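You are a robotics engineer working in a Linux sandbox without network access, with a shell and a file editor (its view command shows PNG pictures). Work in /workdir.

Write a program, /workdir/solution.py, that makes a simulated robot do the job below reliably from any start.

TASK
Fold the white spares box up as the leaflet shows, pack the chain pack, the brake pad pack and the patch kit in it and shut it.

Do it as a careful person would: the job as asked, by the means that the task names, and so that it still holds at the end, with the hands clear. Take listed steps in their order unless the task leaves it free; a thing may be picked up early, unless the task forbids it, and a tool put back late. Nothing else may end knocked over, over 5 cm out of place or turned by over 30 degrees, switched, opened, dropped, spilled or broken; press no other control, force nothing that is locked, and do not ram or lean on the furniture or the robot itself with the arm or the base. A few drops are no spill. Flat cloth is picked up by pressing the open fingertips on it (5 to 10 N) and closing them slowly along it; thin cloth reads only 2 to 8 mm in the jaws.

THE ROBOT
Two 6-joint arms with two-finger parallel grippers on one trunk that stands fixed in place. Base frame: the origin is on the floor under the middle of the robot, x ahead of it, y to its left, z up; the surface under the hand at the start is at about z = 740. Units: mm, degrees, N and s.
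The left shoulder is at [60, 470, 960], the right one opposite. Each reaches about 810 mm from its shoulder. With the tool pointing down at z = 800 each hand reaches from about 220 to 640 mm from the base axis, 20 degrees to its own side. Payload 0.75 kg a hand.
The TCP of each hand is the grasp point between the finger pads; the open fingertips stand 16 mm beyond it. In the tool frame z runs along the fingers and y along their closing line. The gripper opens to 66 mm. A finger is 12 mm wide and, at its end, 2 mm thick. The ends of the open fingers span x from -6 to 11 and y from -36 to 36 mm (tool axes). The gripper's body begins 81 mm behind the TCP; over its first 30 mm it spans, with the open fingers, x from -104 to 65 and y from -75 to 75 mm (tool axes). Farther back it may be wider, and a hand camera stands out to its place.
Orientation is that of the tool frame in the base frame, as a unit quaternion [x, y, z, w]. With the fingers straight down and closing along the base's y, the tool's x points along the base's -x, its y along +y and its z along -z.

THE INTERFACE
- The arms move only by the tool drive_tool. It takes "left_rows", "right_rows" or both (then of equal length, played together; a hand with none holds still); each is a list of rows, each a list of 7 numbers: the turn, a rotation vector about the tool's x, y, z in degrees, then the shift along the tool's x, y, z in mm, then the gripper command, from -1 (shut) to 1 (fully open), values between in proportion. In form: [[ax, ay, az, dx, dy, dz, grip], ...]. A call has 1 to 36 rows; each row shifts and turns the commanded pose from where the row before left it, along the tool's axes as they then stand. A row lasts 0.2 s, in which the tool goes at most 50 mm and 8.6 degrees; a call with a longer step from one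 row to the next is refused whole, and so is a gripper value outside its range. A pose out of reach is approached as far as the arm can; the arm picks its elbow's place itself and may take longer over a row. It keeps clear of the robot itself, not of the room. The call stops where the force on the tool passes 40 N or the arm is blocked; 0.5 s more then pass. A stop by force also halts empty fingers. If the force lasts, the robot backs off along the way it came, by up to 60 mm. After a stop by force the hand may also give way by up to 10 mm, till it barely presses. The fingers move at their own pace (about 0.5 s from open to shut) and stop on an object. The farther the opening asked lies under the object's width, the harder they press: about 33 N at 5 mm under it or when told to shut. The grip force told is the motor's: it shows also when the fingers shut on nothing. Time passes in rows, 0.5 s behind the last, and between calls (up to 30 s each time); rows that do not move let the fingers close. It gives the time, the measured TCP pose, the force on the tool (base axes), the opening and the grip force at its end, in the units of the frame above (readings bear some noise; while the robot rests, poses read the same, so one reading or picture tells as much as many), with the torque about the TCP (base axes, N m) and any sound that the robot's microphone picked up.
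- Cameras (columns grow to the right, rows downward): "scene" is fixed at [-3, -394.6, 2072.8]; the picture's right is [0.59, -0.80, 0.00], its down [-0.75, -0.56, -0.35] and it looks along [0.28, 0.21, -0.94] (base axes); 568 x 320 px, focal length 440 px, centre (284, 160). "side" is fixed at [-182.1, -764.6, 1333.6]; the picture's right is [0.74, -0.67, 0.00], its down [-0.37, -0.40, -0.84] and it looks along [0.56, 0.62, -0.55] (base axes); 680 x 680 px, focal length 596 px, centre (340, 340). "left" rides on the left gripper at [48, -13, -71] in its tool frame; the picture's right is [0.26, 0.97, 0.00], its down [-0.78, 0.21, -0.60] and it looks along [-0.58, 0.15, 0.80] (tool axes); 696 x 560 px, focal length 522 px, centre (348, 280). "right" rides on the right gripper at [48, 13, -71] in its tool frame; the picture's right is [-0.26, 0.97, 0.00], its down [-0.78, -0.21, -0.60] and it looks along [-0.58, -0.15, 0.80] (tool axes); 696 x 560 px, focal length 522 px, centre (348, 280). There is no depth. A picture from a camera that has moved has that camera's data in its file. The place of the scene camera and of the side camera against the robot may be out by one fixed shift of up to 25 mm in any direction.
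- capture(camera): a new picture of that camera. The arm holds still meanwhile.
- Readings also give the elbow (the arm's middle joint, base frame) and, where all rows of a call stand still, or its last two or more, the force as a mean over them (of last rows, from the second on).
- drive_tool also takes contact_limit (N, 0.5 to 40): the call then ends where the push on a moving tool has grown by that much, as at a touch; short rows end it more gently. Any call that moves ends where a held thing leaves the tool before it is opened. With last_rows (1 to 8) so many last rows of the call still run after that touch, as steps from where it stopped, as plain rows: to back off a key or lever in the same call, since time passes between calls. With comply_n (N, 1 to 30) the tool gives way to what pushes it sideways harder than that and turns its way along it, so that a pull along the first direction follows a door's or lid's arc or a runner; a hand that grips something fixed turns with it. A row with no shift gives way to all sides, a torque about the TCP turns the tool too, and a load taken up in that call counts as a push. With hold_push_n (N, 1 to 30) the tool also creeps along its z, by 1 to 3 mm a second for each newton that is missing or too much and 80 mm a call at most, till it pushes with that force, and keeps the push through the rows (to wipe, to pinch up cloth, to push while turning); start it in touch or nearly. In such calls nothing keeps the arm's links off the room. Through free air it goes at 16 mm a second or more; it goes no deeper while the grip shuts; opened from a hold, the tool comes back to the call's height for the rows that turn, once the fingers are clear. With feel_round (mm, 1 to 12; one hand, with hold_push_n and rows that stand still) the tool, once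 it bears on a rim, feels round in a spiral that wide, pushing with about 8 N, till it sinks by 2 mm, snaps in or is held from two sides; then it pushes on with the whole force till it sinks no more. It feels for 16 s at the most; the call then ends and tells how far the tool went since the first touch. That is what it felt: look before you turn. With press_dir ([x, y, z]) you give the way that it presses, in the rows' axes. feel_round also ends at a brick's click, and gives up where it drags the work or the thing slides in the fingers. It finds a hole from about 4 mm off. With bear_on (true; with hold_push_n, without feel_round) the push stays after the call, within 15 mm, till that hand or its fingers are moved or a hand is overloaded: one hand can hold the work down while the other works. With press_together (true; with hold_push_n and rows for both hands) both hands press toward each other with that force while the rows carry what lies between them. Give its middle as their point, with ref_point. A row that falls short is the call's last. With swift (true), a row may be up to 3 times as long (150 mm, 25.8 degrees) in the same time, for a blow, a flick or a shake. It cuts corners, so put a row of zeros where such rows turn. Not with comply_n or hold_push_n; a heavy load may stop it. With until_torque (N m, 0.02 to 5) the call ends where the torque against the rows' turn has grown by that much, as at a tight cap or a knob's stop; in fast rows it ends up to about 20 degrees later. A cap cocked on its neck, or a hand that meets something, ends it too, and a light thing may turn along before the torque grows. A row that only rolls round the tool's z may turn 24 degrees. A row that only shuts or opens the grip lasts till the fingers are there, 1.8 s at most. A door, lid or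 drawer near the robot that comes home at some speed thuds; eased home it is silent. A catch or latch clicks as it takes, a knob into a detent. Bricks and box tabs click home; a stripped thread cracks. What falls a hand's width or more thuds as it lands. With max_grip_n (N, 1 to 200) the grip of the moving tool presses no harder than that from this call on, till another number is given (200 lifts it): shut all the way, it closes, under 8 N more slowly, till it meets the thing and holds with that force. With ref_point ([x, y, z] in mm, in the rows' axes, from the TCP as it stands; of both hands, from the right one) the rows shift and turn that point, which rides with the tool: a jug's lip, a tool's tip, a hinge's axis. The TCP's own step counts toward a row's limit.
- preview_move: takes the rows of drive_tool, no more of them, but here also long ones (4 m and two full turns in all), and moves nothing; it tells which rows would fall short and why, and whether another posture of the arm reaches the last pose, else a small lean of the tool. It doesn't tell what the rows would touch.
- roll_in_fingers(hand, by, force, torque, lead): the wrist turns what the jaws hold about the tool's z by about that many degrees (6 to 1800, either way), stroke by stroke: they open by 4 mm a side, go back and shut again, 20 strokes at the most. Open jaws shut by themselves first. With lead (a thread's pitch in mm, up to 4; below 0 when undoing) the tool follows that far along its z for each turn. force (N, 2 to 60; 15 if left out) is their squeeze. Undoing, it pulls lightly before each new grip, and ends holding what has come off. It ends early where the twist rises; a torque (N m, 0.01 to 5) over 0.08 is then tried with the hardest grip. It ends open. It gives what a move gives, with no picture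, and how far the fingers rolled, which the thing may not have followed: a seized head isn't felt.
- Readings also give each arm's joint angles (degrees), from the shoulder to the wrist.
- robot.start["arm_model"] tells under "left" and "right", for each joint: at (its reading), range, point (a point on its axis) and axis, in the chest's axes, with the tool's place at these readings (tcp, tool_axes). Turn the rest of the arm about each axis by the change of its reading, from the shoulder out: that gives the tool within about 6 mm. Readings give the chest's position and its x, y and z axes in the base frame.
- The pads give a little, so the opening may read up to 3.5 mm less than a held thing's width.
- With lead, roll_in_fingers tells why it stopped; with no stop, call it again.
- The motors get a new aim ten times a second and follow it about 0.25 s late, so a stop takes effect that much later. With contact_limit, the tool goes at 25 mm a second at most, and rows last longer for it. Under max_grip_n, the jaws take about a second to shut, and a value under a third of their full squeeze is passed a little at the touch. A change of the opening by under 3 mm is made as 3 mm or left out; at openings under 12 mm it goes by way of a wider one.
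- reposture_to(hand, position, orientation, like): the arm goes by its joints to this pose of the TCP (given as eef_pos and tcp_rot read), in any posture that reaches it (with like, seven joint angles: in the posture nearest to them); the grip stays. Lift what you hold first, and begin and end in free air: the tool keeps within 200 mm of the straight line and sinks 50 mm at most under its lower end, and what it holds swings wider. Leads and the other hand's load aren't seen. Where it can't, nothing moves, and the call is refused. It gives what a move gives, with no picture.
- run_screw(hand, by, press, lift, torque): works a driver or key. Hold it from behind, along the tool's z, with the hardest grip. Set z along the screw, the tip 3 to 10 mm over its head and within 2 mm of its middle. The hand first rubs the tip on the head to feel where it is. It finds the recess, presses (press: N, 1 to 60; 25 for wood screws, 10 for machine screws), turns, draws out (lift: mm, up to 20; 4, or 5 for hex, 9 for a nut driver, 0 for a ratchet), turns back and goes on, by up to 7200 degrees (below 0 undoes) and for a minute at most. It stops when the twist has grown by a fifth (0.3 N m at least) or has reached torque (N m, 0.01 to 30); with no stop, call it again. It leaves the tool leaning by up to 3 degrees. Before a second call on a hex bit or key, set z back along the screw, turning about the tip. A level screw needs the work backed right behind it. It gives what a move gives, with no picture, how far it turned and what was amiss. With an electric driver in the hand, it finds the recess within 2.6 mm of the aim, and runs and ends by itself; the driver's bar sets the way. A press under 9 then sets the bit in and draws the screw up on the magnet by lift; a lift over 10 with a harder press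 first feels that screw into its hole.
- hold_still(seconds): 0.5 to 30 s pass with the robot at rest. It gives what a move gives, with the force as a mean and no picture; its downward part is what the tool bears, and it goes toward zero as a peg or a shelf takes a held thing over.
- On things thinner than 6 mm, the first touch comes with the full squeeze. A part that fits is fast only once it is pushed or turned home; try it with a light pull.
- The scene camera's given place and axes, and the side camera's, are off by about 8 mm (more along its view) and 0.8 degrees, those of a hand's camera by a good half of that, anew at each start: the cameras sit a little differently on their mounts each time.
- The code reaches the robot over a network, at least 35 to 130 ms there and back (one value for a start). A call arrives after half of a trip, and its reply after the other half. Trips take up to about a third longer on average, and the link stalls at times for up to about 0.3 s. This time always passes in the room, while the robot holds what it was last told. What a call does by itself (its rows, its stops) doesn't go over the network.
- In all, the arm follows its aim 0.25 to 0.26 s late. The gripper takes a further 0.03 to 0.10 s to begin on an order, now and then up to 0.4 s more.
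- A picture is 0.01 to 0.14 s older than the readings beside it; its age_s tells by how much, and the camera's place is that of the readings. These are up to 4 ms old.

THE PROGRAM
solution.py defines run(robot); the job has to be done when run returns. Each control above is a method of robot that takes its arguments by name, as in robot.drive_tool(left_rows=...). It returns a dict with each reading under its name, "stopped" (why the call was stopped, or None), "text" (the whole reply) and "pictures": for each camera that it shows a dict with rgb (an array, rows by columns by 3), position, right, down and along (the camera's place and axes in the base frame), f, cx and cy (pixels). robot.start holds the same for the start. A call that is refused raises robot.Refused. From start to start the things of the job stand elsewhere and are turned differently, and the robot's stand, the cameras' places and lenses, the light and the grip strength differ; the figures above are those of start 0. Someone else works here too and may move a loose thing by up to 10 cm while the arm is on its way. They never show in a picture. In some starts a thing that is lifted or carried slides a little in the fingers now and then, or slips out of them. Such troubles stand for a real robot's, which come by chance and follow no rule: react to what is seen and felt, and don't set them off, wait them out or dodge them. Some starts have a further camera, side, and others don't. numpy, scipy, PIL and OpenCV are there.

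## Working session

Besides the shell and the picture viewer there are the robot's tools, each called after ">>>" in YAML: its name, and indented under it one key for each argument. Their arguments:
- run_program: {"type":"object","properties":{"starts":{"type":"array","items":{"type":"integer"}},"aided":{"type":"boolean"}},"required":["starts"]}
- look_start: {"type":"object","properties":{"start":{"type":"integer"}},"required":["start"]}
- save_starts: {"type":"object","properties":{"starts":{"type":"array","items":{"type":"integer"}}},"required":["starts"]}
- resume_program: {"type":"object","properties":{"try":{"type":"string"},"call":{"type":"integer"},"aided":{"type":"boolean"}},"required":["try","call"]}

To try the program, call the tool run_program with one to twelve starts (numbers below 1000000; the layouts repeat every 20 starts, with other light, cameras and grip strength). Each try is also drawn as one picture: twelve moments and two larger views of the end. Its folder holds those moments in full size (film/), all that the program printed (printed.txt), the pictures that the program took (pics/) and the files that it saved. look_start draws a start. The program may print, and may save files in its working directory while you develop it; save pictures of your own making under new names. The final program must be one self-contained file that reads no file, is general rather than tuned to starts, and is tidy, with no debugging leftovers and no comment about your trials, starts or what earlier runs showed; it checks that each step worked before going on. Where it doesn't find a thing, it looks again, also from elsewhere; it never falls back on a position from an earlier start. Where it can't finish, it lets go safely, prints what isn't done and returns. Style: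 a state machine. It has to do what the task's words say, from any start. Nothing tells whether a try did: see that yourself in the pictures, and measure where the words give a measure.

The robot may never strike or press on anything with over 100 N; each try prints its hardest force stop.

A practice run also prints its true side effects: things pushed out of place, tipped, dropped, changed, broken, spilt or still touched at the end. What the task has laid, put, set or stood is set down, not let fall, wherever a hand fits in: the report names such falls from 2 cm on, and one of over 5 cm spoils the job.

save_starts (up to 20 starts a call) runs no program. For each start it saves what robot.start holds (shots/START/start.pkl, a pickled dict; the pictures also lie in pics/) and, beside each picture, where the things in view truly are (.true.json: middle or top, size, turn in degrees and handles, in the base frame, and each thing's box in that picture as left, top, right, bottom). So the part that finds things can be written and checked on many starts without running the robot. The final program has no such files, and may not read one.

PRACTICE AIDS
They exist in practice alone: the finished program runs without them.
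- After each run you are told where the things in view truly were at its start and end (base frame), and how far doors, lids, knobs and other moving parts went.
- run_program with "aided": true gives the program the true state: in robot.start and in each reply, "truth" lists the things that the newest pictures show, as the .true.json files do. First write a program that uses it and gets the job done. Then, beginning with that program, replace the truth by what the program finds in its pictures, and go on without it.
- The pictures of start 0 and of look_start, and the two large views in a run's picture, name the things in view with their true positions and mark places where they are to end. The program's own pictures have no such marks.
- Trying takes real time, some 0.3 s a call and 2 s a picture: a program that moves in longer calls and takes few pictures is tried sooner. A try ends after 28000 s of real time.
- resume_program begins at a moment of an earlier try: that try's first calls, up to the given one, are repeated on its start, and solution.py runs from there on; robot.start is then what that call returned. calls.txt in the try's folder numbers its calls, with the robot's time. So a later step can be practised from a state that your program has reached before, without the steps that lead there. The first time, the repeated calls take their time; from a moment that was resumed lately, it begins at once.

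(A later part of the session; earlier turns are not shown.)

```bash
cd /workdir; sed -n 370,479p dev/f_folds.py; cat dev/mont.py
```

```text
                    break
        finally:
            if self.tabs_home():
                locked = ("front", "far side", "near side", "far front ear", "near front ear")
                self.sight.assume([(name, 89.6, 0.7) for name in locked] + [("rim", 83.5, 1), ("inner", 96, 1)])
            else:
                self.sight.either(("front", "rim", "inner"), (50, 65, 40, 14), (88, 78, 92, 3))
        self.let_go("left", astride(hinge, 6, 0, arm.gap, grip=0), arm.gap + 14)
        self.lift_off("right")

    def tabs_home(self):
        return self.body.clicks >= self.clicks_due

    def lift_lid(self):
        """Takes the flap by its faces and lifts the lid off the bench, far enough for it to stay clear."""
        def plan(box, flip, slant):
            def hold(angle, **options):
                return pinch(swung(box, angle), "flap", (0, FLAP_V - 24), (sin(slant), cos(slant)), flip, **options)
            first = box["back"] + box["lid"]
            return [hold(first, gap=32)] + [hold(angle, grip=0, pace=14) for angle in np.linspace(first, 62, 12)]
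        ways = [(2 * abs(slant), flip, slant) for flip in (1, -1) for slant in (0, 15, -15)]
        beside, *held = plan(self.sight.box, *self.approach("right", plan, ways))
        self.sight.stirred(4, 2)
        self.take("right", beside, held[0])
        self.sight.expect("back", 18, 8)
        self.sight.expect("lid", 1, 3)
        self.sight.loosen("flap", 3)
        self.body.work("right", *held[1:])
        self.body.dwell(10)
        self.body.work("right", *held[-2:4:-1])
        self.let_go("right", held[4], 30)

    def raise_lid(self):
        """A finger goes under the lid and swings it up, until the back wall has stood upright for a while."""
        def plan(box, flip, slant):
            hinge = Hinge(box, "back", 0, flip, slant)
            first = max(0, box["back"] + box["lid"] - 9)
            arc = [swung(box, angle).at(0, FLAP_V + 18, 0, "lid") for angle in np.linspace(first, 106, 14)]
            poses = [Pose(point, hinge.axes(-41), FULL_GAP, hinge.outer, pace=11) for point in arc]
            return [backed_off(poses[0], 55)] + poses
        ways = [(abs(slant), flip, slant) for flip in (1, -1) for slant in (0, 15, -15)]
        poses = plan(self.sight.box, *self.approach("right", plan, ways))
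        self.body.move("right", poses[0])
        self.sight.expect("back", 35, 10)
        self.sight.expect("lid", 3, 6)
        self.sight.loosen("flap", 4)
        for name in ("far back ear", "near back ear"):
            self.sight.expect(name, max(89.5, self.sight.box[name]), 2)
        self.sight.stirred(4, 2)
        self.body.work("right", *poses[1:], max_grip_n=200)
        self.body.dwell(10)
        T = self.body.robot.T; log(f"{T['back']:.0f},{T['lid']:.0f},{T['flap']:.0f}/y{T['y']:.0f}", self.arms['right'].force.round()[1:]) #dev
        self.body.work("right", *poses[-2:-11:-1])
        self.withdraw("right", poses[-10])

    def shut_lid(self):
        """The right fingertips push the lid up from behind and down onto the box, while the left ones guide its flap in.

        A lid whose crease is bent already is pushed at its foot first, so that the back wall leads.
        """
        def on_lid(box, lean, turn, radius=115, **options):
            R = rot(EZ, turn) @ frame(box.v * sin(lean) - EZ * cos(lean), box.u)
            return Pose(box.at(0, -HALF_V - WALL - radius, 0, "lid"), R, 30, **options)

        def swing(box, *way):
            if box["lid"] < 20:
                arc = [on_lid(swung(box, angle), *way, pace=14) for angle in np.linspace(box["back"] + box["lid"] - 9, 156, 14)]
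            else:
                arc = [on_lid(box.but({"back": np.interp(t, (0, 0.5), (box["back"] - 9, 91)),
                                       "lid": box["lid"] + (66 - box["lid"]) * min(1, 1.3 * t)}),
                              *way, np.interp(t, (0.5, 1), (12, 115)), pace=10) for t in np.linspace(0, 1, 13)]
            return [arc[0].shifted(-75 * box.v)] + arc

        def on_flap(box, lean, push=0.0):
            return Pose(box.at(0, FLAP_V - 37, 0, "flap"), frame(-box.v * sin(lean) - EZ * cos(lean), -box.u), 30,
                        push=-push * box.v, pace=5)

        def guide(box, lean):
            arc = [on_flap(box.but({"lid": box["lid"] - t, "flap": box["flap"] + (108 - box["flap"]) * t}), lean, 4 * t)
                   for t in np.linspace(0, 1, 5)]
            return [arc[0].shifted(14 * box.v + 10 * EZ)] + arc
        def show(k): T = self.body.robot.T; log(f"{k}:{T['back']:.0f},{T['lid']:.0f},{T['flap']:.0f}/y{T['y']:.0f}") #dev
        ways = [(2 * abs(lean - 54) + abs(turn), lean, turn) for lean in (54, 48) for turn in (0, -15)]
        way = self.approach("right", swing, ways)
        poses, creases, flap = swing(self.sight.box, *way), ("back", "lid", "flap"), self.sight.box["flap"]
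        sprung_open = [(back, lid, flap, 7) for back, lid in ((48, 20), (52, 46), (68, 56), (86, 72))]
        self.body.move("right", poses[0])
        self.sight.stirred(3, 1.5)
        try:
            self.body.work("right", *poses[1:], max_grip_n=200)
            self.sight.assume([("back", 89.5, 1.5), ("lid", 66, 2.5)])
            show(1) #dev
            lean, = self.approach("left", guide, [(abs(lean - 32), lean) for lean in (32, 38)], 70)
            box = self.sight.box
            log(shorten(errors_of(JOB[0], .3))) #dev
            poses, entered = guide(box, lean), on_flap(swung(box, 163).but({"flap": 108}), lean, 4)
            lowered = [on_lid(swung(box, 163), *way, pace=4), on_lid(swung(box, 171), *way, push=-4 * EZ, pace=4)]
            self.body.move("left", poses[0])
            self.body.work("left", *poses[1:])
            show(2) #dev
            self.body.together({"left": [entered, entered.shifted(3 * box.v - 4 * EZ)], "right": lowered}, touching=True)
            show(3) #dev
            self.body.move("left", entered.shifted(25 * box.v + 5 * EZ, 8), entered.shifted(45 * box.v + 70 * EZ))
            self.body.work("right", on_lid(swung(box, 180), *way, pace=5), on_lid(swung(box, 180), *way, push=-3 * EZ))
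            self.body.dwell(15)
            show(4) #dev
            self.lift_off("right")
        finally:
            self.sight.stirred(8, 2)
            self.sight.either(creases, (87.5, 92, 87, 2.5), *sprung_open)
import sys
from PIL import Image, ImageDraw
def mont(files,out,cols=3,rot=0,scale=1.0):
    ims=[Image.open(f).convert('RGB').rotate(rot) for f in files]
    ims=[i.resize((int(i.width*scale),int(i.height*scale)),Image.LANCZOS) for i in ims]
    w=max(i.width for i in ims);h=max(i.height for i in ims)
    W=Image.new('RGB',(w*cols,h*((len(ims)+cols-1)//cols)))
    for k,i in enumerate(ims):
        ImageDraw.Draw(i).text((3,3),files[k].split('/')[-1],fill=(255,255,0))
        W.paste(i,((k%cols)*w,(k//cols)*h))
    W.save(out)
if __name__=='__main__':
    mont(sys.argv[5:],sys.argv[1],int(sys.argv[2]),int(sys.argv[3]),float(sys.argv[4]))
```

```bash
cd /workdir; P=runs/130_start248/pics; python3 dev/mont.py /tmp/m248.png 4 0 0.5 $P/577_right.png $P/578_right.png $P/586_right.png $P/591_left.png $P/601_left.png $P/602_right.png $P/606_left.png $P/607_right.png $P/609_right.png $P/614_left.png $P/620_left.png $P/621_right.png; P=runs/130_start245/pics; python3 dev/mont.py /tmp/m245.png 3 0 0.6 $P/635_right.png $P/636_right.png $P/637_right.png $P/638_right.png $P/662_left.png $P/663_right.png; ls runs/130_start248/film
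```

```text
00_0s.png
01_53s.png
02_94s.png
03_171s.png
04_258s.png
05_417s.png
06_580s.png
07_847s.png
08_994s.png
09_1155s.png
10_1307s.png
11_1559s.png
```

View /tmp/m248.png

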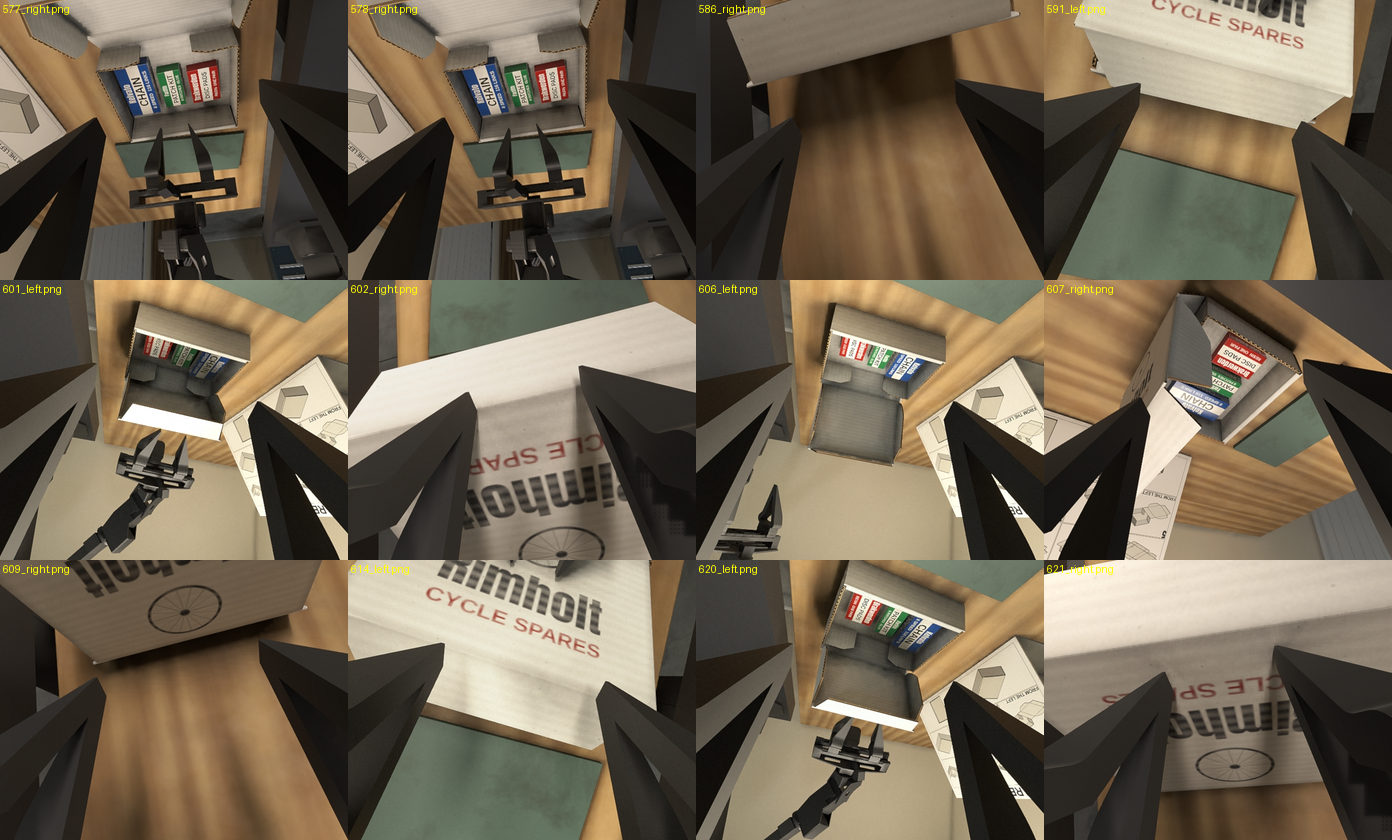

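View /tmp/m245.png

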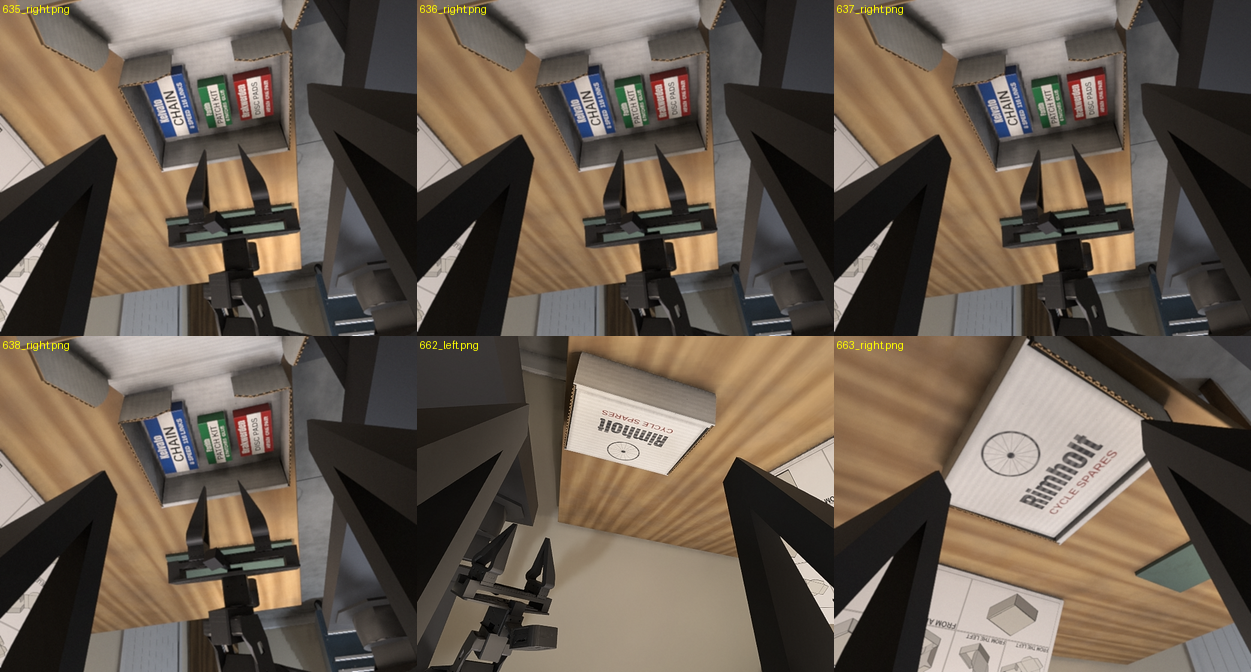

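```bash
cd /workdir
cat dev/fresh.py; cat dev/build.sh; cat dev/final.sh; P=runs/130_start248/pics; python3 dev/mont.py /tmp/m248.png 2 0 1.0 $P/591_left.png $P/614_left.png  $P/629_left.png runs/130_start245/pics/648_left.png
```

```text
def fresh(job, state, **T):
    """Starts from a resumed moment with the hands free: belief set by hand, then looks."""
    S = job.sight
    for h in HANDS: job.body.anchor(h); S.learn_mount(h)
    for k, x in T.items(): S.expect(k, x, 3 if k in 'xy' else 1 if k == 'yaw' else 1.5)
    job.body.robot.T = {**T, **job.body.robot.T}
    S.look('right'); S.look('left')
    job.lookout.stand_by('right'); S.look('right'); job.lookout.stand_by('left'); S.look('left')
    for u, v, spin in ((20, 60, 90), (20, -120, -80), (-40, 0, 0)):
        tip = S.box.at(u, v, 170)
        if job.lookout.go("right", [Pose(tip, rot(EZ, spin) @ DOWN, FULL_GAP), Pose(tip, leaning("right", tip, 25), FULL_GAP)]): S.look("right")
    job.state, job.unsure = state, True
#!/bin/bash
# build.sh extra.py [checkpoint.pkl]
cd /workdir/dev; cat [a-h]_*.py dbg.py $1 > ../solution.py
if [ -n "$2" ]; then python3 - $2 <<'P' >> ../solution.py
import sys,base64,zlib,pickle
d=pickle.load(open('/workdir/runs/'+sys.argv[1],'rb')); d=pickle.dumps(d.get('state',d)); print('CKPT =',base64.b64encode(zlib.compress(d))); print('resume at call',pickle.loads(d)['n'],file=sys.stderr)
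P
fi
python3 -m py_compile ../solution.py
#!/bin/bash
# the final program: the parts without their development lines
cd /workdir/dev; cat [a-h]_*.py | grep -v '#dev$' > ../solution.py; python3 -m py_compile ../solution.py; python3 lint.py
```

View /tmp/m248.png

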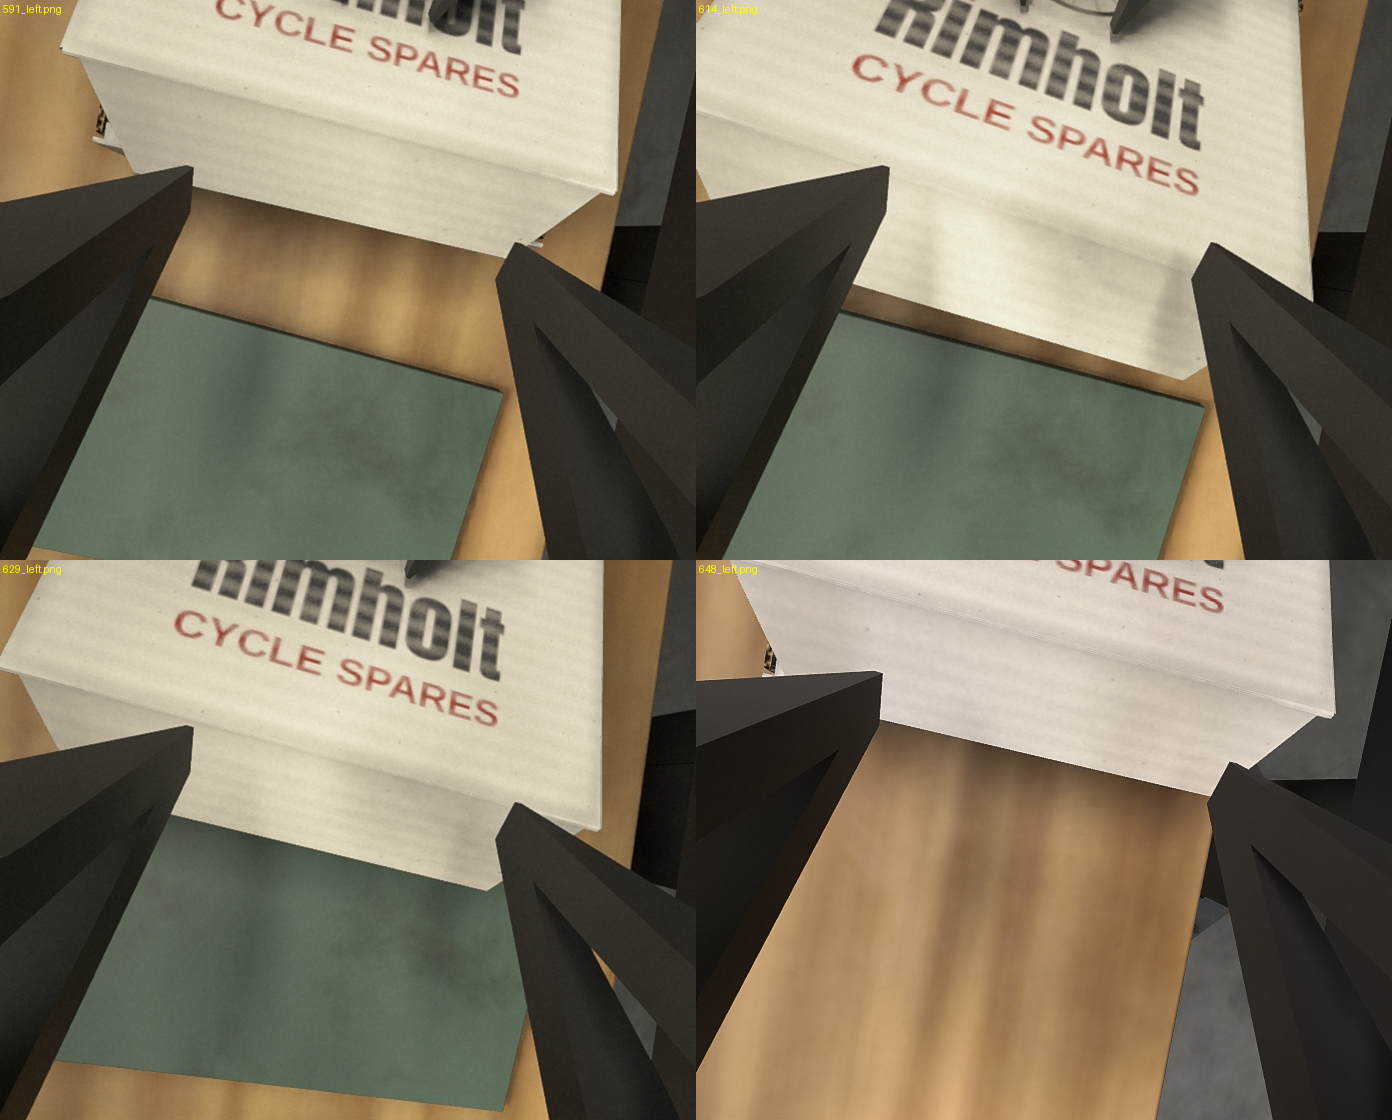

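```bash
cd /workdir; sed -n 1,43p dev/f_folds.py; sed -n 200,234p dev/f_folds.py; cat dev/dbg.py; cat dev/x1.py; cat dev/pr.sh
```

```text
# ---------------------------------------------------------------- folding

LOCKING_WAYS = [(abs(slant + 24), -28, 1, slant) for slant in (-20, -24, -28, -32)]


class Folds:
    """The ways of folding a crease and of moving the blank."""

    def __init__(self, lookout):
        self.lookout, self.body, self.sight, self.arms = lookout, lookout.body, lookout.sight, lookout.arms
        self.clicks_due, self.strokes = np.inf, Counter()

    def approach(self, hand, plan, ways, height=100):
        """Picks the easiest way for plan(box, *way), looks from above its first pose, and returns that way."""
        costs = []
        for toll, *way in ways:
            poses = plan(self.sight.box, *way)
            costs.append(toll + self.arms[hand].strain([poses[0].shifted(height * EZ)] + poses))
        if min(costs) == np.inf:
            raise OutOfReach("the place is out of reach")
        way = ways[int(np.argmin(costs))][1:]
        self.cost = f'[{min(costs):.0f} ' + ' '.join(map(str, way)) + ']' #dev
        first = plan(self.sight.box, *way)[0]
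        self.body.travel(hand, Pose(first.tip() + height * EZ, first.R, FULL_GAP),
                         self.sight.headroom() if hand == "right" else SAFE)
        if self.sight.look(hand, least=10) is False:
            raise Setback("the box is not where it was")
        return way

    def over_crease(self, name, plan):
        ways = [(abs(along) / 3 + 4 * abs(slant), along, flip, slant)
                for along in GRASP_AT[name] for flip in (1, -1) for slant in (0, 10, -10)]
        way = self.approach("right", lambda box, *way: plan(Hinge(box, name, *way), bend(box, name)), ways)
        return Hinge(self.sight.box, name, *way), bend(self.sight.box, name)

    def expect(self, name, angle, doubt=10):
        """Takes this as the likely bend of a crease."""
        self.sight.expect(name, angle - bend(self.sight.box, name) + self.sight.box[name], doubt)
        if name == "inner":
            self.sight.loosen("rim", 3)

        self.let_go("right", there, 30)

    def hold_down(self, spot, panel):
        """Leaves the left hand's shut fingertips pressing on a flat panel, its larger camera turned away from the work."""
        def plan(box, tilt, spin):
            tip = box.at(*spot, CARD, panel)
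            return [Pose(tip, leaning("left", tip, tilt, spin), 0)]
        ways = [(3 * abs(tilt - 27), tilt, -140) for tilt in (22, 27, 32)]
        pose, = plan(self.sight.box, *self.approach("left", plan, ways))
        self.press("left", pose, 12)

    def press(self, hand, pose, force):
        self.body.move(hand, pose.shifted(70 * EZ), pose.shifted(12 * EZ))
        self.sight.stirred(3, 1)
        self.body.work(hand, pose.shifted(0, 5), Pose(pose.tip(), pose.R, pose.gap, push=-force * EZ))
        self.lookout.pressing.add(hand)
        self.firm_up(hand, 0.85 * force)

    def firm_up(self, hand, force):
        """Lowers a pressing hand while it feels clearly less than this force, and returns by how much."""
        arm, sunk = self.arms[hand], 0.0
        before = arm.force[2] #dev
        while arm.force[2] < force - 3 and sunk < 7:
            lower, step = copy.copy(arm.aim), min(2.0, (force - arm.force[2]) / 3)
            lower.tcp = lower.tcp - step * EZ
            self.body.work(hand, lower)
            sunk += step
        log(f'f{before:.0f}' + f'v{sunk:.0f}f{arm.force[2]:.0f}' * bool(sunk > 0)) #dev
        return sunk

    def lift_off(self, hand):
        aim = self.arms[hand].aim
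        self.lookout.pressing.discard(hand)
        self.body.move(hand, aim.shifted(8 * EZ, 6), aim.shifted(70 * EZ), Pose(aim.tip() + 130 * EZ, aim.R, FULL_GAP))



# ---- development helpers
import base64, json, pickle, time, zlib
from PIL import Image
np.set_printoptions(suppress=True, precision=1, linewidth=200)
TRUE_NAMES = {'front wall': 'front', 'wall top': 'rim', 'inner wall': 'inner', 'back wall': 'back', 'lid': 'lid', 'lid flap': 'flap',
              'left side': 'far side', 'right side': 'near side', 'left front ear': 'far front ear', 'left back ear': 'far back ear',
              'right front ear': 'near front ear', 'right back ear': 'near back ear', 'left lid wing': 'far wing', 'right lid wing': 'near wing'}
SHORT = {n: ''.join(w[0] for w in n.split()).upper() if ' ' in n else n for n in CREASES}
def true_values(things):
    v = {}; piv = {}
    for t in things or []:
        n = t['name'].replace('white spares box', '').strip()
        if n == '' and 'centre' in t:
            v.update(x=t['centre'][0], y=t['centre'][1], yaw=wrap(t['yaw'] + 180), tilt=t['tilt'])
        elif n in TRUE_NAMES: v[TRUE_NAMES[n]] = t['now']; piv[TRUE_NAMES[n]] = np.array(t['pivot'])
    if 'x' in v and not v['tilt']:
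        b = Box(**{k: x for k, x in v.items() if k != 'tilt'})
        P = [(b.crease(n)[0][:2], p[:2], b.crease(n)[1][:2]) for n, p in piv.items() if n in ('front', 'back', 'far side', 'near side') or
             (abs(v.get('back', 9)) + abs(v.get('lid', 9)) < 1 and n in ('lid', 'flap', 'far wing', 'near wing'))]
        A = [[1, 0, 0], [0, 1, 0], [0, 0, 1]]; y = [0, 0, 0]
        for m, p, a in P:
            d = m - b.origin[:2]
            for nrm in [vec(-a[1], a[0])] + ([a] if abs((p - m) @ a) < 3 else []):
                A.append([*nrm, np.radians(nrm @ (-d[1], d[0]))]); y.append((p - m) @ nrm)
        s = np.linalg.lstsq(np.array(A), np.array(y), rcond=None)[0]
        v['x'] += s[0]; v['y'] += s[1]; v['yaw'] += s[2]
    return v
def brief(v):
    return ' '.join(f"{SHORT.get(k,k)}={x:.0f}" for k, x in v.items() if k in ('x', 'y', 'yaw') or (k not in ('z','roll','pitch') and abs(x) > 1.5))
def overlay(fit):
    fit.apply(np.r_[fit.values - fit.prior, np.zeros(6 * len(fit.views))]); ims = []; n = 0
    for view, e in zip(fit.views, fit.edges):
        im = np.ascontiguousarray((view.rgb * np.where(view.hidden > 0, .7, 1)[..., None]).astype(np.uint8))
        for i, q in enumerate(view.project(place(fit.box, e.panel, e.flat))):
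            c = ((255, 0, 0) if e.polarity[i] else (255, 0, 255)) if not fit.hit[n + i] else (0, 200, 0) if e.polarity[i] else (0, 120, 255)
            cv2.circle(im, (int(q[0]), int(q[1])), 2 if view.rgb.shape[0] > 400 else 0, c, -1)
        n += len(e.panel); ims.append(im)
    return ims


class Spy:
    """Wraps the robot: keeps the newest truth and counts calls."""
    def __init__(s, robot):
        s.r = robot; s.start = robot.start; s.Refused = robot.Refused; s.T = {}; s.last = robot.start; s.things = {}; s.n = 0; s.pic = None
        s.see(robot.start)
    def see(s, reply):
        s.fresh = true_values(reply.get('truth')); s.T.update(s.fresh)
        for t in reply.get('truth') or []: s.things[t['name']] = t
        return reply
    def capture(s, camera): s.n += 1; r = s.see(s.r.capture(camera=camera)); s.pic = r['pictures'][camera]; return r
    def drive_tool(s, **k):
        if JOB: CALLS.append((s.n + 1, JOB[0].state, ACT[0], {h: (a.q, a.offset, a.gap) for h, a in JOB[0].body.arms.items()}, list(PATHS)))
        PATHS.clear(); s.n += 1; s.last = s.see(s.r.drive_tool(**k)); return s.last
    def hold_still(s, **k): s.n += 1; s.last = s.see(s.r.hold_still(**k)); return s.last
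    def reposture_to(s, **k): s.n += 1; s.last = s.see(s.r.reposture_to(**k)); return s.last
    def __getattr__(s, n): return getattr(s.r, n)

def state_of(job):
    S = job.sight
    return dict(n=job.body.robot.n, T=dict(job.body.robot.T), sight={k: copy.deepcopy(v) for k, v in S.__dict__.items() if k not in ('body', 'look', 'fit', 'healed', 'belied')},
                job={k: copy.deepcopy(v) for k, v in job.__dict__.items() if isinstance(v, (dict, list, set, int, float, str, tuple, np.ndarray)) and k not in ('arms',)},
                arms={h: {k: (dict(v.__dict__) if k == 'aim' else copy.deepcopy(v)) for k, v in a.__dict__.items()} for h, a in job.body.arms.items()})
def load_state(job, st):
    job.sight.guesses = []
    if st['job']['state'] in list(STEPS)[5:]: job.folds.clicks_due = 0
    job.body.robot.n = st['n']; job.body.robot.T = {**st['T'], **job.body.robot.T}; job.sight.__dict__.update(st['sight']); job.__dict__.update(st['job'])
    for h, a in job.body.arms.items():
        for k, v in st['arms'][h].items():
            if k == 'aim': a.aim.__dict__.update(v)
            else: setattr(a, k, v)
def checkpoint(job, name):
    pickle.dump(state_of(job), open(f'ck_{name}.pkl', 'wb')); flush(f'== {name} @{job.body.robot.n} t={job.body.robot.last["time_s"]:.0f}')
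def restore(job):
    if 'CKPT' in globals(): load_state(job, pickle.loads(zlib.decompress(base64.b64decode(CKPT)))); return True
def errors_of(job, k=1):
    S, T = job.sight, job.body.robot.T
    err = {n: S.box[n] - x for n, x in T.items() if n not in ('tilt', 'inner')}
    if 'inner' in T: err['inner'] = bend(S.box, 'inner') - T['inner'] - T['rim']
    return {n: e for n, e in err.items() if abs(e) > max(k * (11 if n in 'xy' else 2.2 if n == 'yaw' else 10 if n == 'rim' else 5), 3 * S.doubt(n))}
def take_truth(job, names=None):
    S = job.sight
    for k, x in job.body.robot.T.items():
        if k != 'tilt' and (names is None or k in names or (k in ('rim', 'inner') and {'rim', 'inner'} & set(names))): S.expect(k, x, 3 if k in 'xy' else 1 if k == 'yaw' else 1.5)
def shorten(e): return ' '.join(f'{SHORT.get(k,k)}{x:+.0f}' for k, x in e.items())
def watch(job, fix=True):
    """Logs each look and each act; with the truth at hand it reports errors and (fix) mends gross ones."""
    S, r, look, inspect = job.sight, job.body.robot, job.sight.look, job.lookout.inspect
    def spy_look(*cameras, **k):
        st = state_of(job); shots = {c: r.capture(camera=c) for c in cameras}; r.capture = lambda camera: shots[camera]
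        try: ok = look(*cameras, **k)
        finally: del r.capture
        pics = {c: {n: (cv2.imencode('.png', v)[1] if n == 'rgb' else v) for n, v in shot['pictures'][c].items()} for c, shot in shots.items()}
        pickle.dump(dict(state=st, pics=pics, kw=k, T=dict(r.T), ok=ok), open(f'look_{r.n:03d}.pkl', 'wb'))
        err = errors_of(job) if r.n > 12 else {}
        if ok is False or (ok and err and err.keys() != WRONG.keys()): log(f"<{r.n}{''.join(c[0] for c in cameras)}", shorten(err) if ok else 'NOFIT', '>')
        if ok: WRONG.clear(); WRONG.update(err)
        return ok
    def spy_inspect():
        n = r.n
        try: inspect()
        finally:
            err = errors_of(job, 1.8)
            if err and fix: log('FIX', shorten(err)); take_truth(job, err)
            T = r.T or job.sight.box.values; new = {k: x for k, x in T.items() if abs(x - SEEN.get(k, 0)) > (4 if k in 'xy' else 2) and k not in ('z', 'roll', 'pitch')}; SEEN.update(new)
            flush(n, ACT[0], '>', ' '.join(f'{SHORT.get(k,k)}={x:.0f}' for k, x in new.items()), '|' * ((r.n - n) // 3 - 0)); ACT[0] = ''
    S.look = spy_look; job.lookout.inspect = spy_inspect
    def named(obj, name):
        f = getattr(obj, name)
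        def g(*a, **k): ACT[0] += name[:5] + ' ' + (SHORT.get(a[0], a[0][:5]) + ' ' if a and isinstance(a[0], str) else ''); return f(*a, **k)
        setattr(obj, name, g)
    for name in 'thumb_stroke fold_over pinch_and_lean shove carry fold_ear lever_inner_wall roll_front press_tabs_again lift_lid raise_lid shut_lid'.split(): named(job.folds, name)
WRONG, SEEN, ACT = {}, {}, ['']
LOG = []
def log(*a): LOG.append(' '.join(str(x) for x in a))
def flush(*a):
    with open('log.txt', 'a') as f: _print(*a, *LOG, file=f)
    LOG.clear()
_print = print
def print(*a):
    if str(a[0]).startswith('Trying again'): log('!!', str(a[0]).split(': ', 1)[1][:110].replace('the force on the tool passed its limit at', 'FORCE'))
    else: _print(*a)
def where(self, H, name):
    arm = self.arms['right']; d = arm.pose().tip(H.inner) - H.origin
    T = self.body.robot.T; extra = f"{T['front']:.0f},{T['rim']:.0f},{T['inner']:.0f}" if name in ('inner', 'front') else f"{T.get(name, -1):.0f}"
    log(f"{extra}/g{arm.gap:.0f}/N{arm.squeeze:.0f}/A{d@H.out:.0f}/F{arm.force[2]:.0f}")
def show(self, k):
    T = self.body.robot.T; arm = self.arms['left']; P = arm.pose(); H = Hinge(self.sight.box, 'front'); a, b = (P.tip(f) - H.origin for f in (1, -1))
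    lean = np.degrees(np.arctan2(P.R[:, 2] @ H.out, -P.R[:, 2] @ H.up))
    log(f"{k}:{T['front']:.0f},{T['rim']:.0f},{T['inner']:.0f}/{T['far side']:.0f},{T['near side']:.0f} g{arm.gap:.0f}N{arm.squeeze:.0f}i{b@H.up:.0f}")
JOB, LAGS, PATHS, CALLS = [], [], [], []
def begin(job): pass
STOP, FIX, SETBACKS, TURNS = "done", False, 12, MOST_TURNS
def run(robot):
    job = Job(Spy(robot)); watch(job, FIX); restore(job); JOB.append(job)
    globals()['MOST_TURNS'] = TURNS
    if 'CKPT' in globals(): job.turns.clear(); SEEN.update(job.body.robot.T)
    if STOP != 'done': setattr(job, STOP, lambda: 'done')
    recover = job.recover; left = [SETBACKS]
    def limited():
        left[0] -= 1
        if left[0] <= 0: raise StopIteration
        recover()
    job.recover = limited; roll = job.folds.roll_front; rolls = []
    def few_rolls():
        rolls.append(1)
        if len(rolls) > 2: raise StopIteration
        return roll()
    job.folds.roll_front = few_rolls
    try:
        if not begin(job): job.run()
    except StopIteration: pass
    finally: flush(brief(job.body.robot.T)); pickle.dump(CALLS, open('paths.pkl', 'wb'))
def run(robot):
    r=Spy(robot); body=Body(r); S=Sight(body); arm=body.arms['right']
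    S.look('scene',(200,180,12),(6,3,2)); [S.learn_mount(h) for h in HANDS]; S.look('right',(56,9,8),(32,16,8,4,3))
    [body.anchor(h) for h in HANDS]
    body.move('left',Pose(vec(330,230,960),DOWN,66))
    for u,v,spin in ((20,60,90),(20,-120,-80),(-40,0,0)):
        body.travel('right',Pose(S.box.at(u,v,170),rot(EZ,spin)@DOWN,66),900)
        f=S.look('right',(24,4,6))
    print('cal',arm.offset,[round(S.box[k]-r.T[k],1) for k in('x','y','yaw')])
    def stroke(name,L,along,flip,press=24,squeeze=16,roll0=-4,a=7):
        s=[]
        def P(h,lean,gap=66,**k): return Pose(H.at(-a,1.5+h),H.axes(lean),gap,H.inner,**k)
        opts=[]
        for flip in (1,-1):
            for slant in (0,10,-10):
                H=Hinge(S.box,name,along,flip,slant); opts.append((arm.strain([P(50,roll0),P(0,roll0),P(0,26,60)])+4*abs(slant),flip,slant))
        c,flip,slant=min(opts); H=Hinge(S.box,name,along,flip,slant); s.append(f'[{c:.0f},{flip},{slant}]')
        if c==np.inf: print(name,'unreachable'); return
        body.travel('right',P(55,roll0),860); f=S.look('right'); H=Hinge(S.box,name,along,flip,slant)
        s.append(f'{f.count}/{f.share:.2f}' if f else 'NOFIT')
        body.move('right',P(25,roll0,pace=12),P(8,roll0,pace=8)); s.append(f'e{H.out@(arm.pose().tip()-arm.aim.tip()):.1f}')
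        def where(f): d=arm.pose().tip(f)-H.origin; return f'{d@H.out:.1f},{d[2]+1.5:.1f}'
        def st(): s.append(f"{r.T[name]:.0f}/g{arm.gap:.0f}/N{arm.squeeze:.0f}/F{arm.force[2]:.0f}")
        body.work('right',P(0,roll0,pace=4),P(0,roll0,push=-EZ*press)); s.append(f'A{where(H.inner)} B{where(H.outer)}')
        body.work('right',*[P(0,roll0,a+L,push=-EZ*press,grip=0)]*4,max_grip_n=squeeze); s.append(f'A{where(H.inner)} B{where(H.outer)}'); st()
        g=arm.gap
        for lean in (5,9,12,15,18,22,26):
            if g<40: break
            body.work('right',P(0,lean,g,push=-EZ*press,grip=0,pace=4)); st()
            if arm.gap<g-12: break
            g=arm.gap
        
        body.work('right',*[P(0,lean,g,push=-EZ*5,grip=66)]*2)
        body.move('right',P(60,lean),P(70,0)); S.stirred(5,1); S.expect(name,r.T[name],.5)
        print(name,*s,'->',r.T[name])
    for name,L,along,flip in (('far side',53.5,20,-1),('far wing',45.2,15,-1),('flap',46,0,1),('inner',52.1,0,1),('near side',53.5,0,1),('near wing',45.2,-15,1)):
        try: stroke(name,L,along,flip)
        except Setback as e: print(name,str(e)[:90]); body.move('right',arm.pose().shifted(EZ*60)); body.anchor('right')
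#!/bin/bash
# pr.sh run [width] : the log
cut -c1-${2:-150} /workdir/runs/$1*/log.txt
```

```bash
cd /workdir; cat dev/c_motion.py
```

```text
# ---------------------------------------------------------------- moving the arms

STIFFNESS = vec(1.6, 4.6, 3.9, 0.8, 1.1, 0.75)              # N m for a degree of each joint
LAG_BAND = vec(0.3, 0.63, 0.47, 0.18, 0.16, 0.3)            # degrees by which friction holds a joint back
STAND_X, STAND_TOP = 176.0, 848.0                           # the robot's own stand, with a margin
BOARD_Y, PACK_TOP = -15.0, 769.0                            # the packs lie to the left of this
NO_PUSH = np.zeros(3)
GRIPPER_BODY = {hand: np.vstack(gripper_parts(hand, 0)[4:]) for hand in HANDS}


class Setback(Exception):
    """A step went wrong in a way that a new look and a new try may mend."""


class OutOfReach(Setback):
    """An arm can't get to where it is needed."""


class Pose:
    """A gripper pose, given by the place of one fingertip (finger -1 or 1) or of the point between them (0).

    `push` is the force that this point is to exert, `grip` the opening asked for where it isn't `gap`,
    and `pace` the millimetres of a row on the way here.
    """

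    def __init__(self, tip, R, gap, finger=0, push=NO_PUSH, grip=None, pace=25.0):
        lever = R @ (TIP + EY * finger * gap / 2)
        self.tcp, self.R, self.gap, self.pace = tip - lever, R, gap, pace
        self.wrench = np.r_[push, np.cross(lever, push)]
        self.grip = gap if grip is None else grip
        self.sudden = grip is not None

    def tip(self, finger=0):
        return self.tcp + self.R @ (TIP + EY * finger * self.gap / 2)

    def shifted(self, shift, pace=25.0):
        return Pose(self.tip() + shift, self.R, self.gap, grip=self.grip if self.sudden else None, pace=pace)

    def rows_from(self, start):
        turn = np.linalg.norm(to_rotvec(start.R.T @ self.R))
        return max(1, int(np.ceil(max(np.linalg.norm(self.tcp - start.tcp) / self.pace, turn / min(self.pace / 2, 6.5),
                                      np.linalg.norm((self.wrench - start.wrench)[:3]) / 6) - 1e-6)))

    def steps_from(self, start, count):
        turn = to_rotvec(start.R.T @ self.R)
        for t in np.arange(1, count + 1) / count:
            yield (start.tcp + (self.tcp - start.tcp) * t, start.R @ from_rotvec(turn * t),
                   start.wrench + (self.wrench - start.wrench) * t,
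                   self.grip if self.sudden or start.sudden else start.grip + (self.grip - start.grip) * t)


def sag(hand, q):
    """The degrees by which each joint has to be asked for more, for the arm's own weight."""
    p, R, points, axes = chain(hand, q)
    weights = ((points[2], 4.9, 2), (points[3], 3.7, 3), (p - 115 * R[:, 2], 4.9, 6))
    return sum(w * (np.cross(at - points, EZ) * axes).sum(1) * (np.arange(6) < joints)
               for at, w, joints in weights) / 1000 / STIFFNESS


class Arm:
    """One arm: what it reads, where it truly is and what it has been told."""

    def __init__(self, hand, readings):
        self.hand = hand
        self.offset, self.bias = np.zeros(6), np.zeros(6)
        self.read(readings)
        self.restart(self.read_pose)

    def read(self, readings):
        hand = self.hand
        self.read_pose = vec(*readings[hand + "_eef_pos"]), Rotation.from_quat(readings[hand + "_tcp_rot"]).as_matrix()
        self.read_q = np.delete(vec(*readings[hand + "_joint angles"]), 2)
        self.gap, self.squeeze = readings[hand + "_finger_gap"], readings[hand + "_grip_force"]
        self.force = vec(*readings[hand + "_wrist_force"])

    def restart(self, told):
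        self.told = told
        self.aim, self.lag = self.pose(), np.zeros(6)

    @property
    def q(self):
        return self.read_q + self.offset

    def pose(self):
        p, R = chain(self.hand, self.q)[:2]
        return Pose(p + R @ TIP, R, self.gap)

    def recalibrate(self, offset):
        """Takes new joint offsets; the pose last aimed at moves with them, since the arm doesn't."""
        (p0, R0), (p1, R1) = (chain(self.hand, self.read_q + o)[:2] for o in (self.offset, offset))
        self.aim.tcp, self.aim.R = self.aim.tcp + p1 - p0, R1 @ R0.T @ self.aim.R
        self.offset = offset.copy()

    def follow(self, poses, q=None):
        """The joint angles along these poses, or None where the arm can't go through them."""
        path = []
        for start, end in zip(poses[:1] + poses, poses):
            count = 1 + int(np.linalg.norm(to_rotvec(start.R.T @ end.R)) / 6)
            for tcp, R, _, _ in end.steps_from(start, count):
                q = joints_for(self.hand, tcp, R, q)
                if q is None or (path and abs(q - path[-1]).max() > 45):
                    return None
                parts = GRIPPER_BODY[self.hand] @ R.T + tcp
                floor = np.where(parts[:, 0] < STAND_X, STAND_TOP, np.where(parts[:, 1] > BOARD_Y, PACK_TOP + 6, BENCH + 4))
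                if (parts[:, 2] < floor).any():
                    return None
                path.append(q)

    def strain(self, poses):
        """How awkward these poses are: the wrist's travel, its nearness to its limits and the arm's stretch."""
        path = self.follow(poses)
        if path is None:
            return np.inf
        return (abs(np.diff(path[:, 3:], axis=0)).sum() / 3 + 8 * max(0, 15 - abs(path[:, 4]).min())
                + 3 * max(0, abs(path[:, [3, 5]]).max() - 150) + 3 * max(0, 45 - path[:, 2].min()))

    def rows(self, steps):
        """Rows of drive_tool for these steps, allowing for the joints' offsets, friction and give."""
        q, lag, (p, R), rows = self.q, self.lag, self.told, []
        moved = np.zeros(6)
        for tcp, axes, wrench, grip in steps:
            goal = joints_for(self.hand, tcp, axes, q)
            if goal is None:
                raise OutOfReach("a pose is out of reach")
            change = goal - q
            moved = np.where(change * moved > 0, moved, 0) + change
            lag = np.clip(lag + 4 * change, -LAG_BAND, LAG_BAND)
            give = jacobian(self.hand, goal).T @ (wrench * np.repeat((np.degrees(1), 1), 3)) / 1000 / STIFFNESS
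            q = goal
            PATHS.append((self.hand, goal, grip)) #dev
            told_q = goal - self.offset + sag(self.hand, goal) + self.bias + lag + give
            to_p, to_R = chain(self.hand, told_q)[:2]
            turn, shift = to_rotvec(R.T @ to_R), R.T @ (to_p - p)
            turn, shift = (a * min(1, most / max(np.linalg.norm(a), 1e-9)) for a, most in ((turn, 8.5), (shift, 49)))
            rows.append([float(a) for a in (*turn, *shift, np.clip(2 * grip / FULL_GAP - 1, -1, 1))])
            p, R = p + R @ shift, R @ from_rotvec(turn)
        return rows, ((p, R), told_q, lag, moved)

    def settle(self, plan, touching):
        """Notes what was told, and learns from where the arm came to rest in free air."""
        self.told, told_q, self.lag, moved = plan
        if not touching:
            LAGS.append((self.hand, self.q, told_q - self.read_q - sag(self.hand, self.q), moved, self.bias, self.force)) #dev
            lag = told_q - self.read_q - sag(self.hand, self.q) - self.bias
            surprise = np.where(abs(moved) > 1.0, 0.4 * (lag - self.lag), lag - lag.clip(-LAG_BAND, LAG_BAND))
            bias = np.clip(self.bias + surprise, -1.5, 1.5)
            self.lag, self.bias = np.clip(lag + self.bias - bias, -LAG_BAND, LAG_BAND), bias


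class Body:
    """Both arms, and the calls that move them."""

    def __init__(self, robot):
        self.robot = robot
        self.arms = {hand: Arm(hand, robot.start) for hand in HANDS}
        self.clicks = 0

    def note(self, reply):
        for arm in self.arms.values():
            arm.read(reply)
        self.clicks += sum(line.count("click") for line in reply["text"].split("\n") if "heard" in line)

    def dwell(self, seconds):
        self.note(self.robot.hold_still(seconds=seconds))

    def grip(self, hand, *poses, force=200):
        """Shuts the fingers in these poses and waits till they bear on something or have come to rest."""
        arm = self.arms[hand]
        self.work(hand, *poses, max_grip_n=force)
        before = np.inf
        while arm.squeeze < 5 and before - arm.gap > 0.3:
            before = arm.gap
            self.dwell(0.5)

    def anchor(self, hand):
        """Tells an arm in free air to go where it is, so that its command is known."""
        arm = self.arms[hand]
        p, R = chain(hand, arm.read_q + sag(hand, arm.q))[:2]
        self.note(self.robot.reposture_to(hand=hand, position=p.tolist(), like=np.insert(arm.read_q, 2, 0).tolist(),
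                                          orientation=Rotation.from_matrix(R).as_quat().tolist()))
        arm.restart((p, R))

    def play(self, steps, aims, touching, harmless, options):
        """Runs the steps in calls of drive_tool. A stop that reads as `harmless` ends a call but not the move.

        Where one arm would meet the other, the hands first go back the way that they came.
        """
        while any(steps.values()):
            plans = {hand: self.arms[hand].rows(steps[hand][:36]) for hand in steps}
            reply = self.robot.drive_tool(**{hand + "_rows": rows for hand, (rows, _) in plans.items()}, **options)
            self.note(reply)
            done = 36
            if reply["stopped"] or "out of reach" in reply["text"]:
                for hand in steps:
                    self.arms[hand].restart(self.arms[hand].read_pose)
                meeting = re.search(r"row (\d+): the arm would meet the other", reply["text"])
                if meeting and aims:
                    log('MEET') #dev
                    back = {hand: rest[:int(meeting[1])][-2::-1] for hand, rest in steps.items()}
                    self.play(back, {}, touching, harmless, options)
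                pause = re.search(rf"row (\d+).*({harmless})", reply["stopped"] or "")
                if not pause or not touching:
                    log(*(l[:200] for l in reply["text"].split("\n") if "reach" in l)) #dev
                    raise Setback(reply["stopped"]) if reply["stopped"] else OutOfReach("a pose is out of reach")
                done = int(pause[1])
                log(f'({pause[2]})') #dev
            else:
                for hand, (_, plan) in plans.items():
                    self.arms[hand].settle(plan, touching)
            steps = {hand: rest[done:] for hand, rest in steps.items()}
        for hand, aim in aims.items():
            self.arms[hand].aim = copy.copy(aim)

    def together(self, paths, touching=False, harmless="left the tool", **options):
        """Moves the hands straight from pose to pose, in step."""
        steps, aims = {hand: [] for hand in paths}, {hand: self.arms[hand].aim for hand in paths}
        for poses in zip(*paths.values()):
            count = max(pose.rows_from(aims[hand]) for hand, pose in zip(paths, poses))
            for hand, pose in zip(paths, poses):
                steps[hand] += pose.steps_from(aims[hand], count)
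                aims[hand] = pose
        self.play(steps, aims, touching, harmless, options)

    def move(self, hand, *poses, **options):
        self.together({hand: poses}, **options)

    def work(self, hand, *poses, **options):
        """Moves in touch with card, which may spring out of the fingers meanwhile."""
        self.together({hand: poses}, touching=True, **options)

    def leave(self, hand, *poses, **options):
        """Moves out of touch. The joints' friction may set off a stop by force on the way, and the move goes on after it."""
        self.work(hand, *poses, harmless="left the tool|force", **options)

    def travel(self, hand, pose, height):
        """Goes to a pose by way of a height, turning the joints evenly in between."""
        arm = self.arms[hand]
        start, end = (p.shifted(EZ * max(0, height - p.tip()[2]), 35) for p in (arm.aim, pose))
        q0, q1 = arm.follow([start], arm.q), arm.follow([end])
        if q0 is None or q1 is None:
            raise OutOfReach("a pose is out of reach")
        way = [arm.aim, start]
        for t in np.linspace(0, 1, 2 + int(abs(q1 - q0).max() / 5))[1:]:
            p, R = chain(hand, (q0 + (q1 - q0) * t)[0])[:2]
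            tip = p + R @ TIP
            way.append(Pose(np.r_[tip[:2], max(tip[2], height)], R, pose.gap, grip=pose.grip, pace=40))
        self.move(hand, *way[1:], pose)
```

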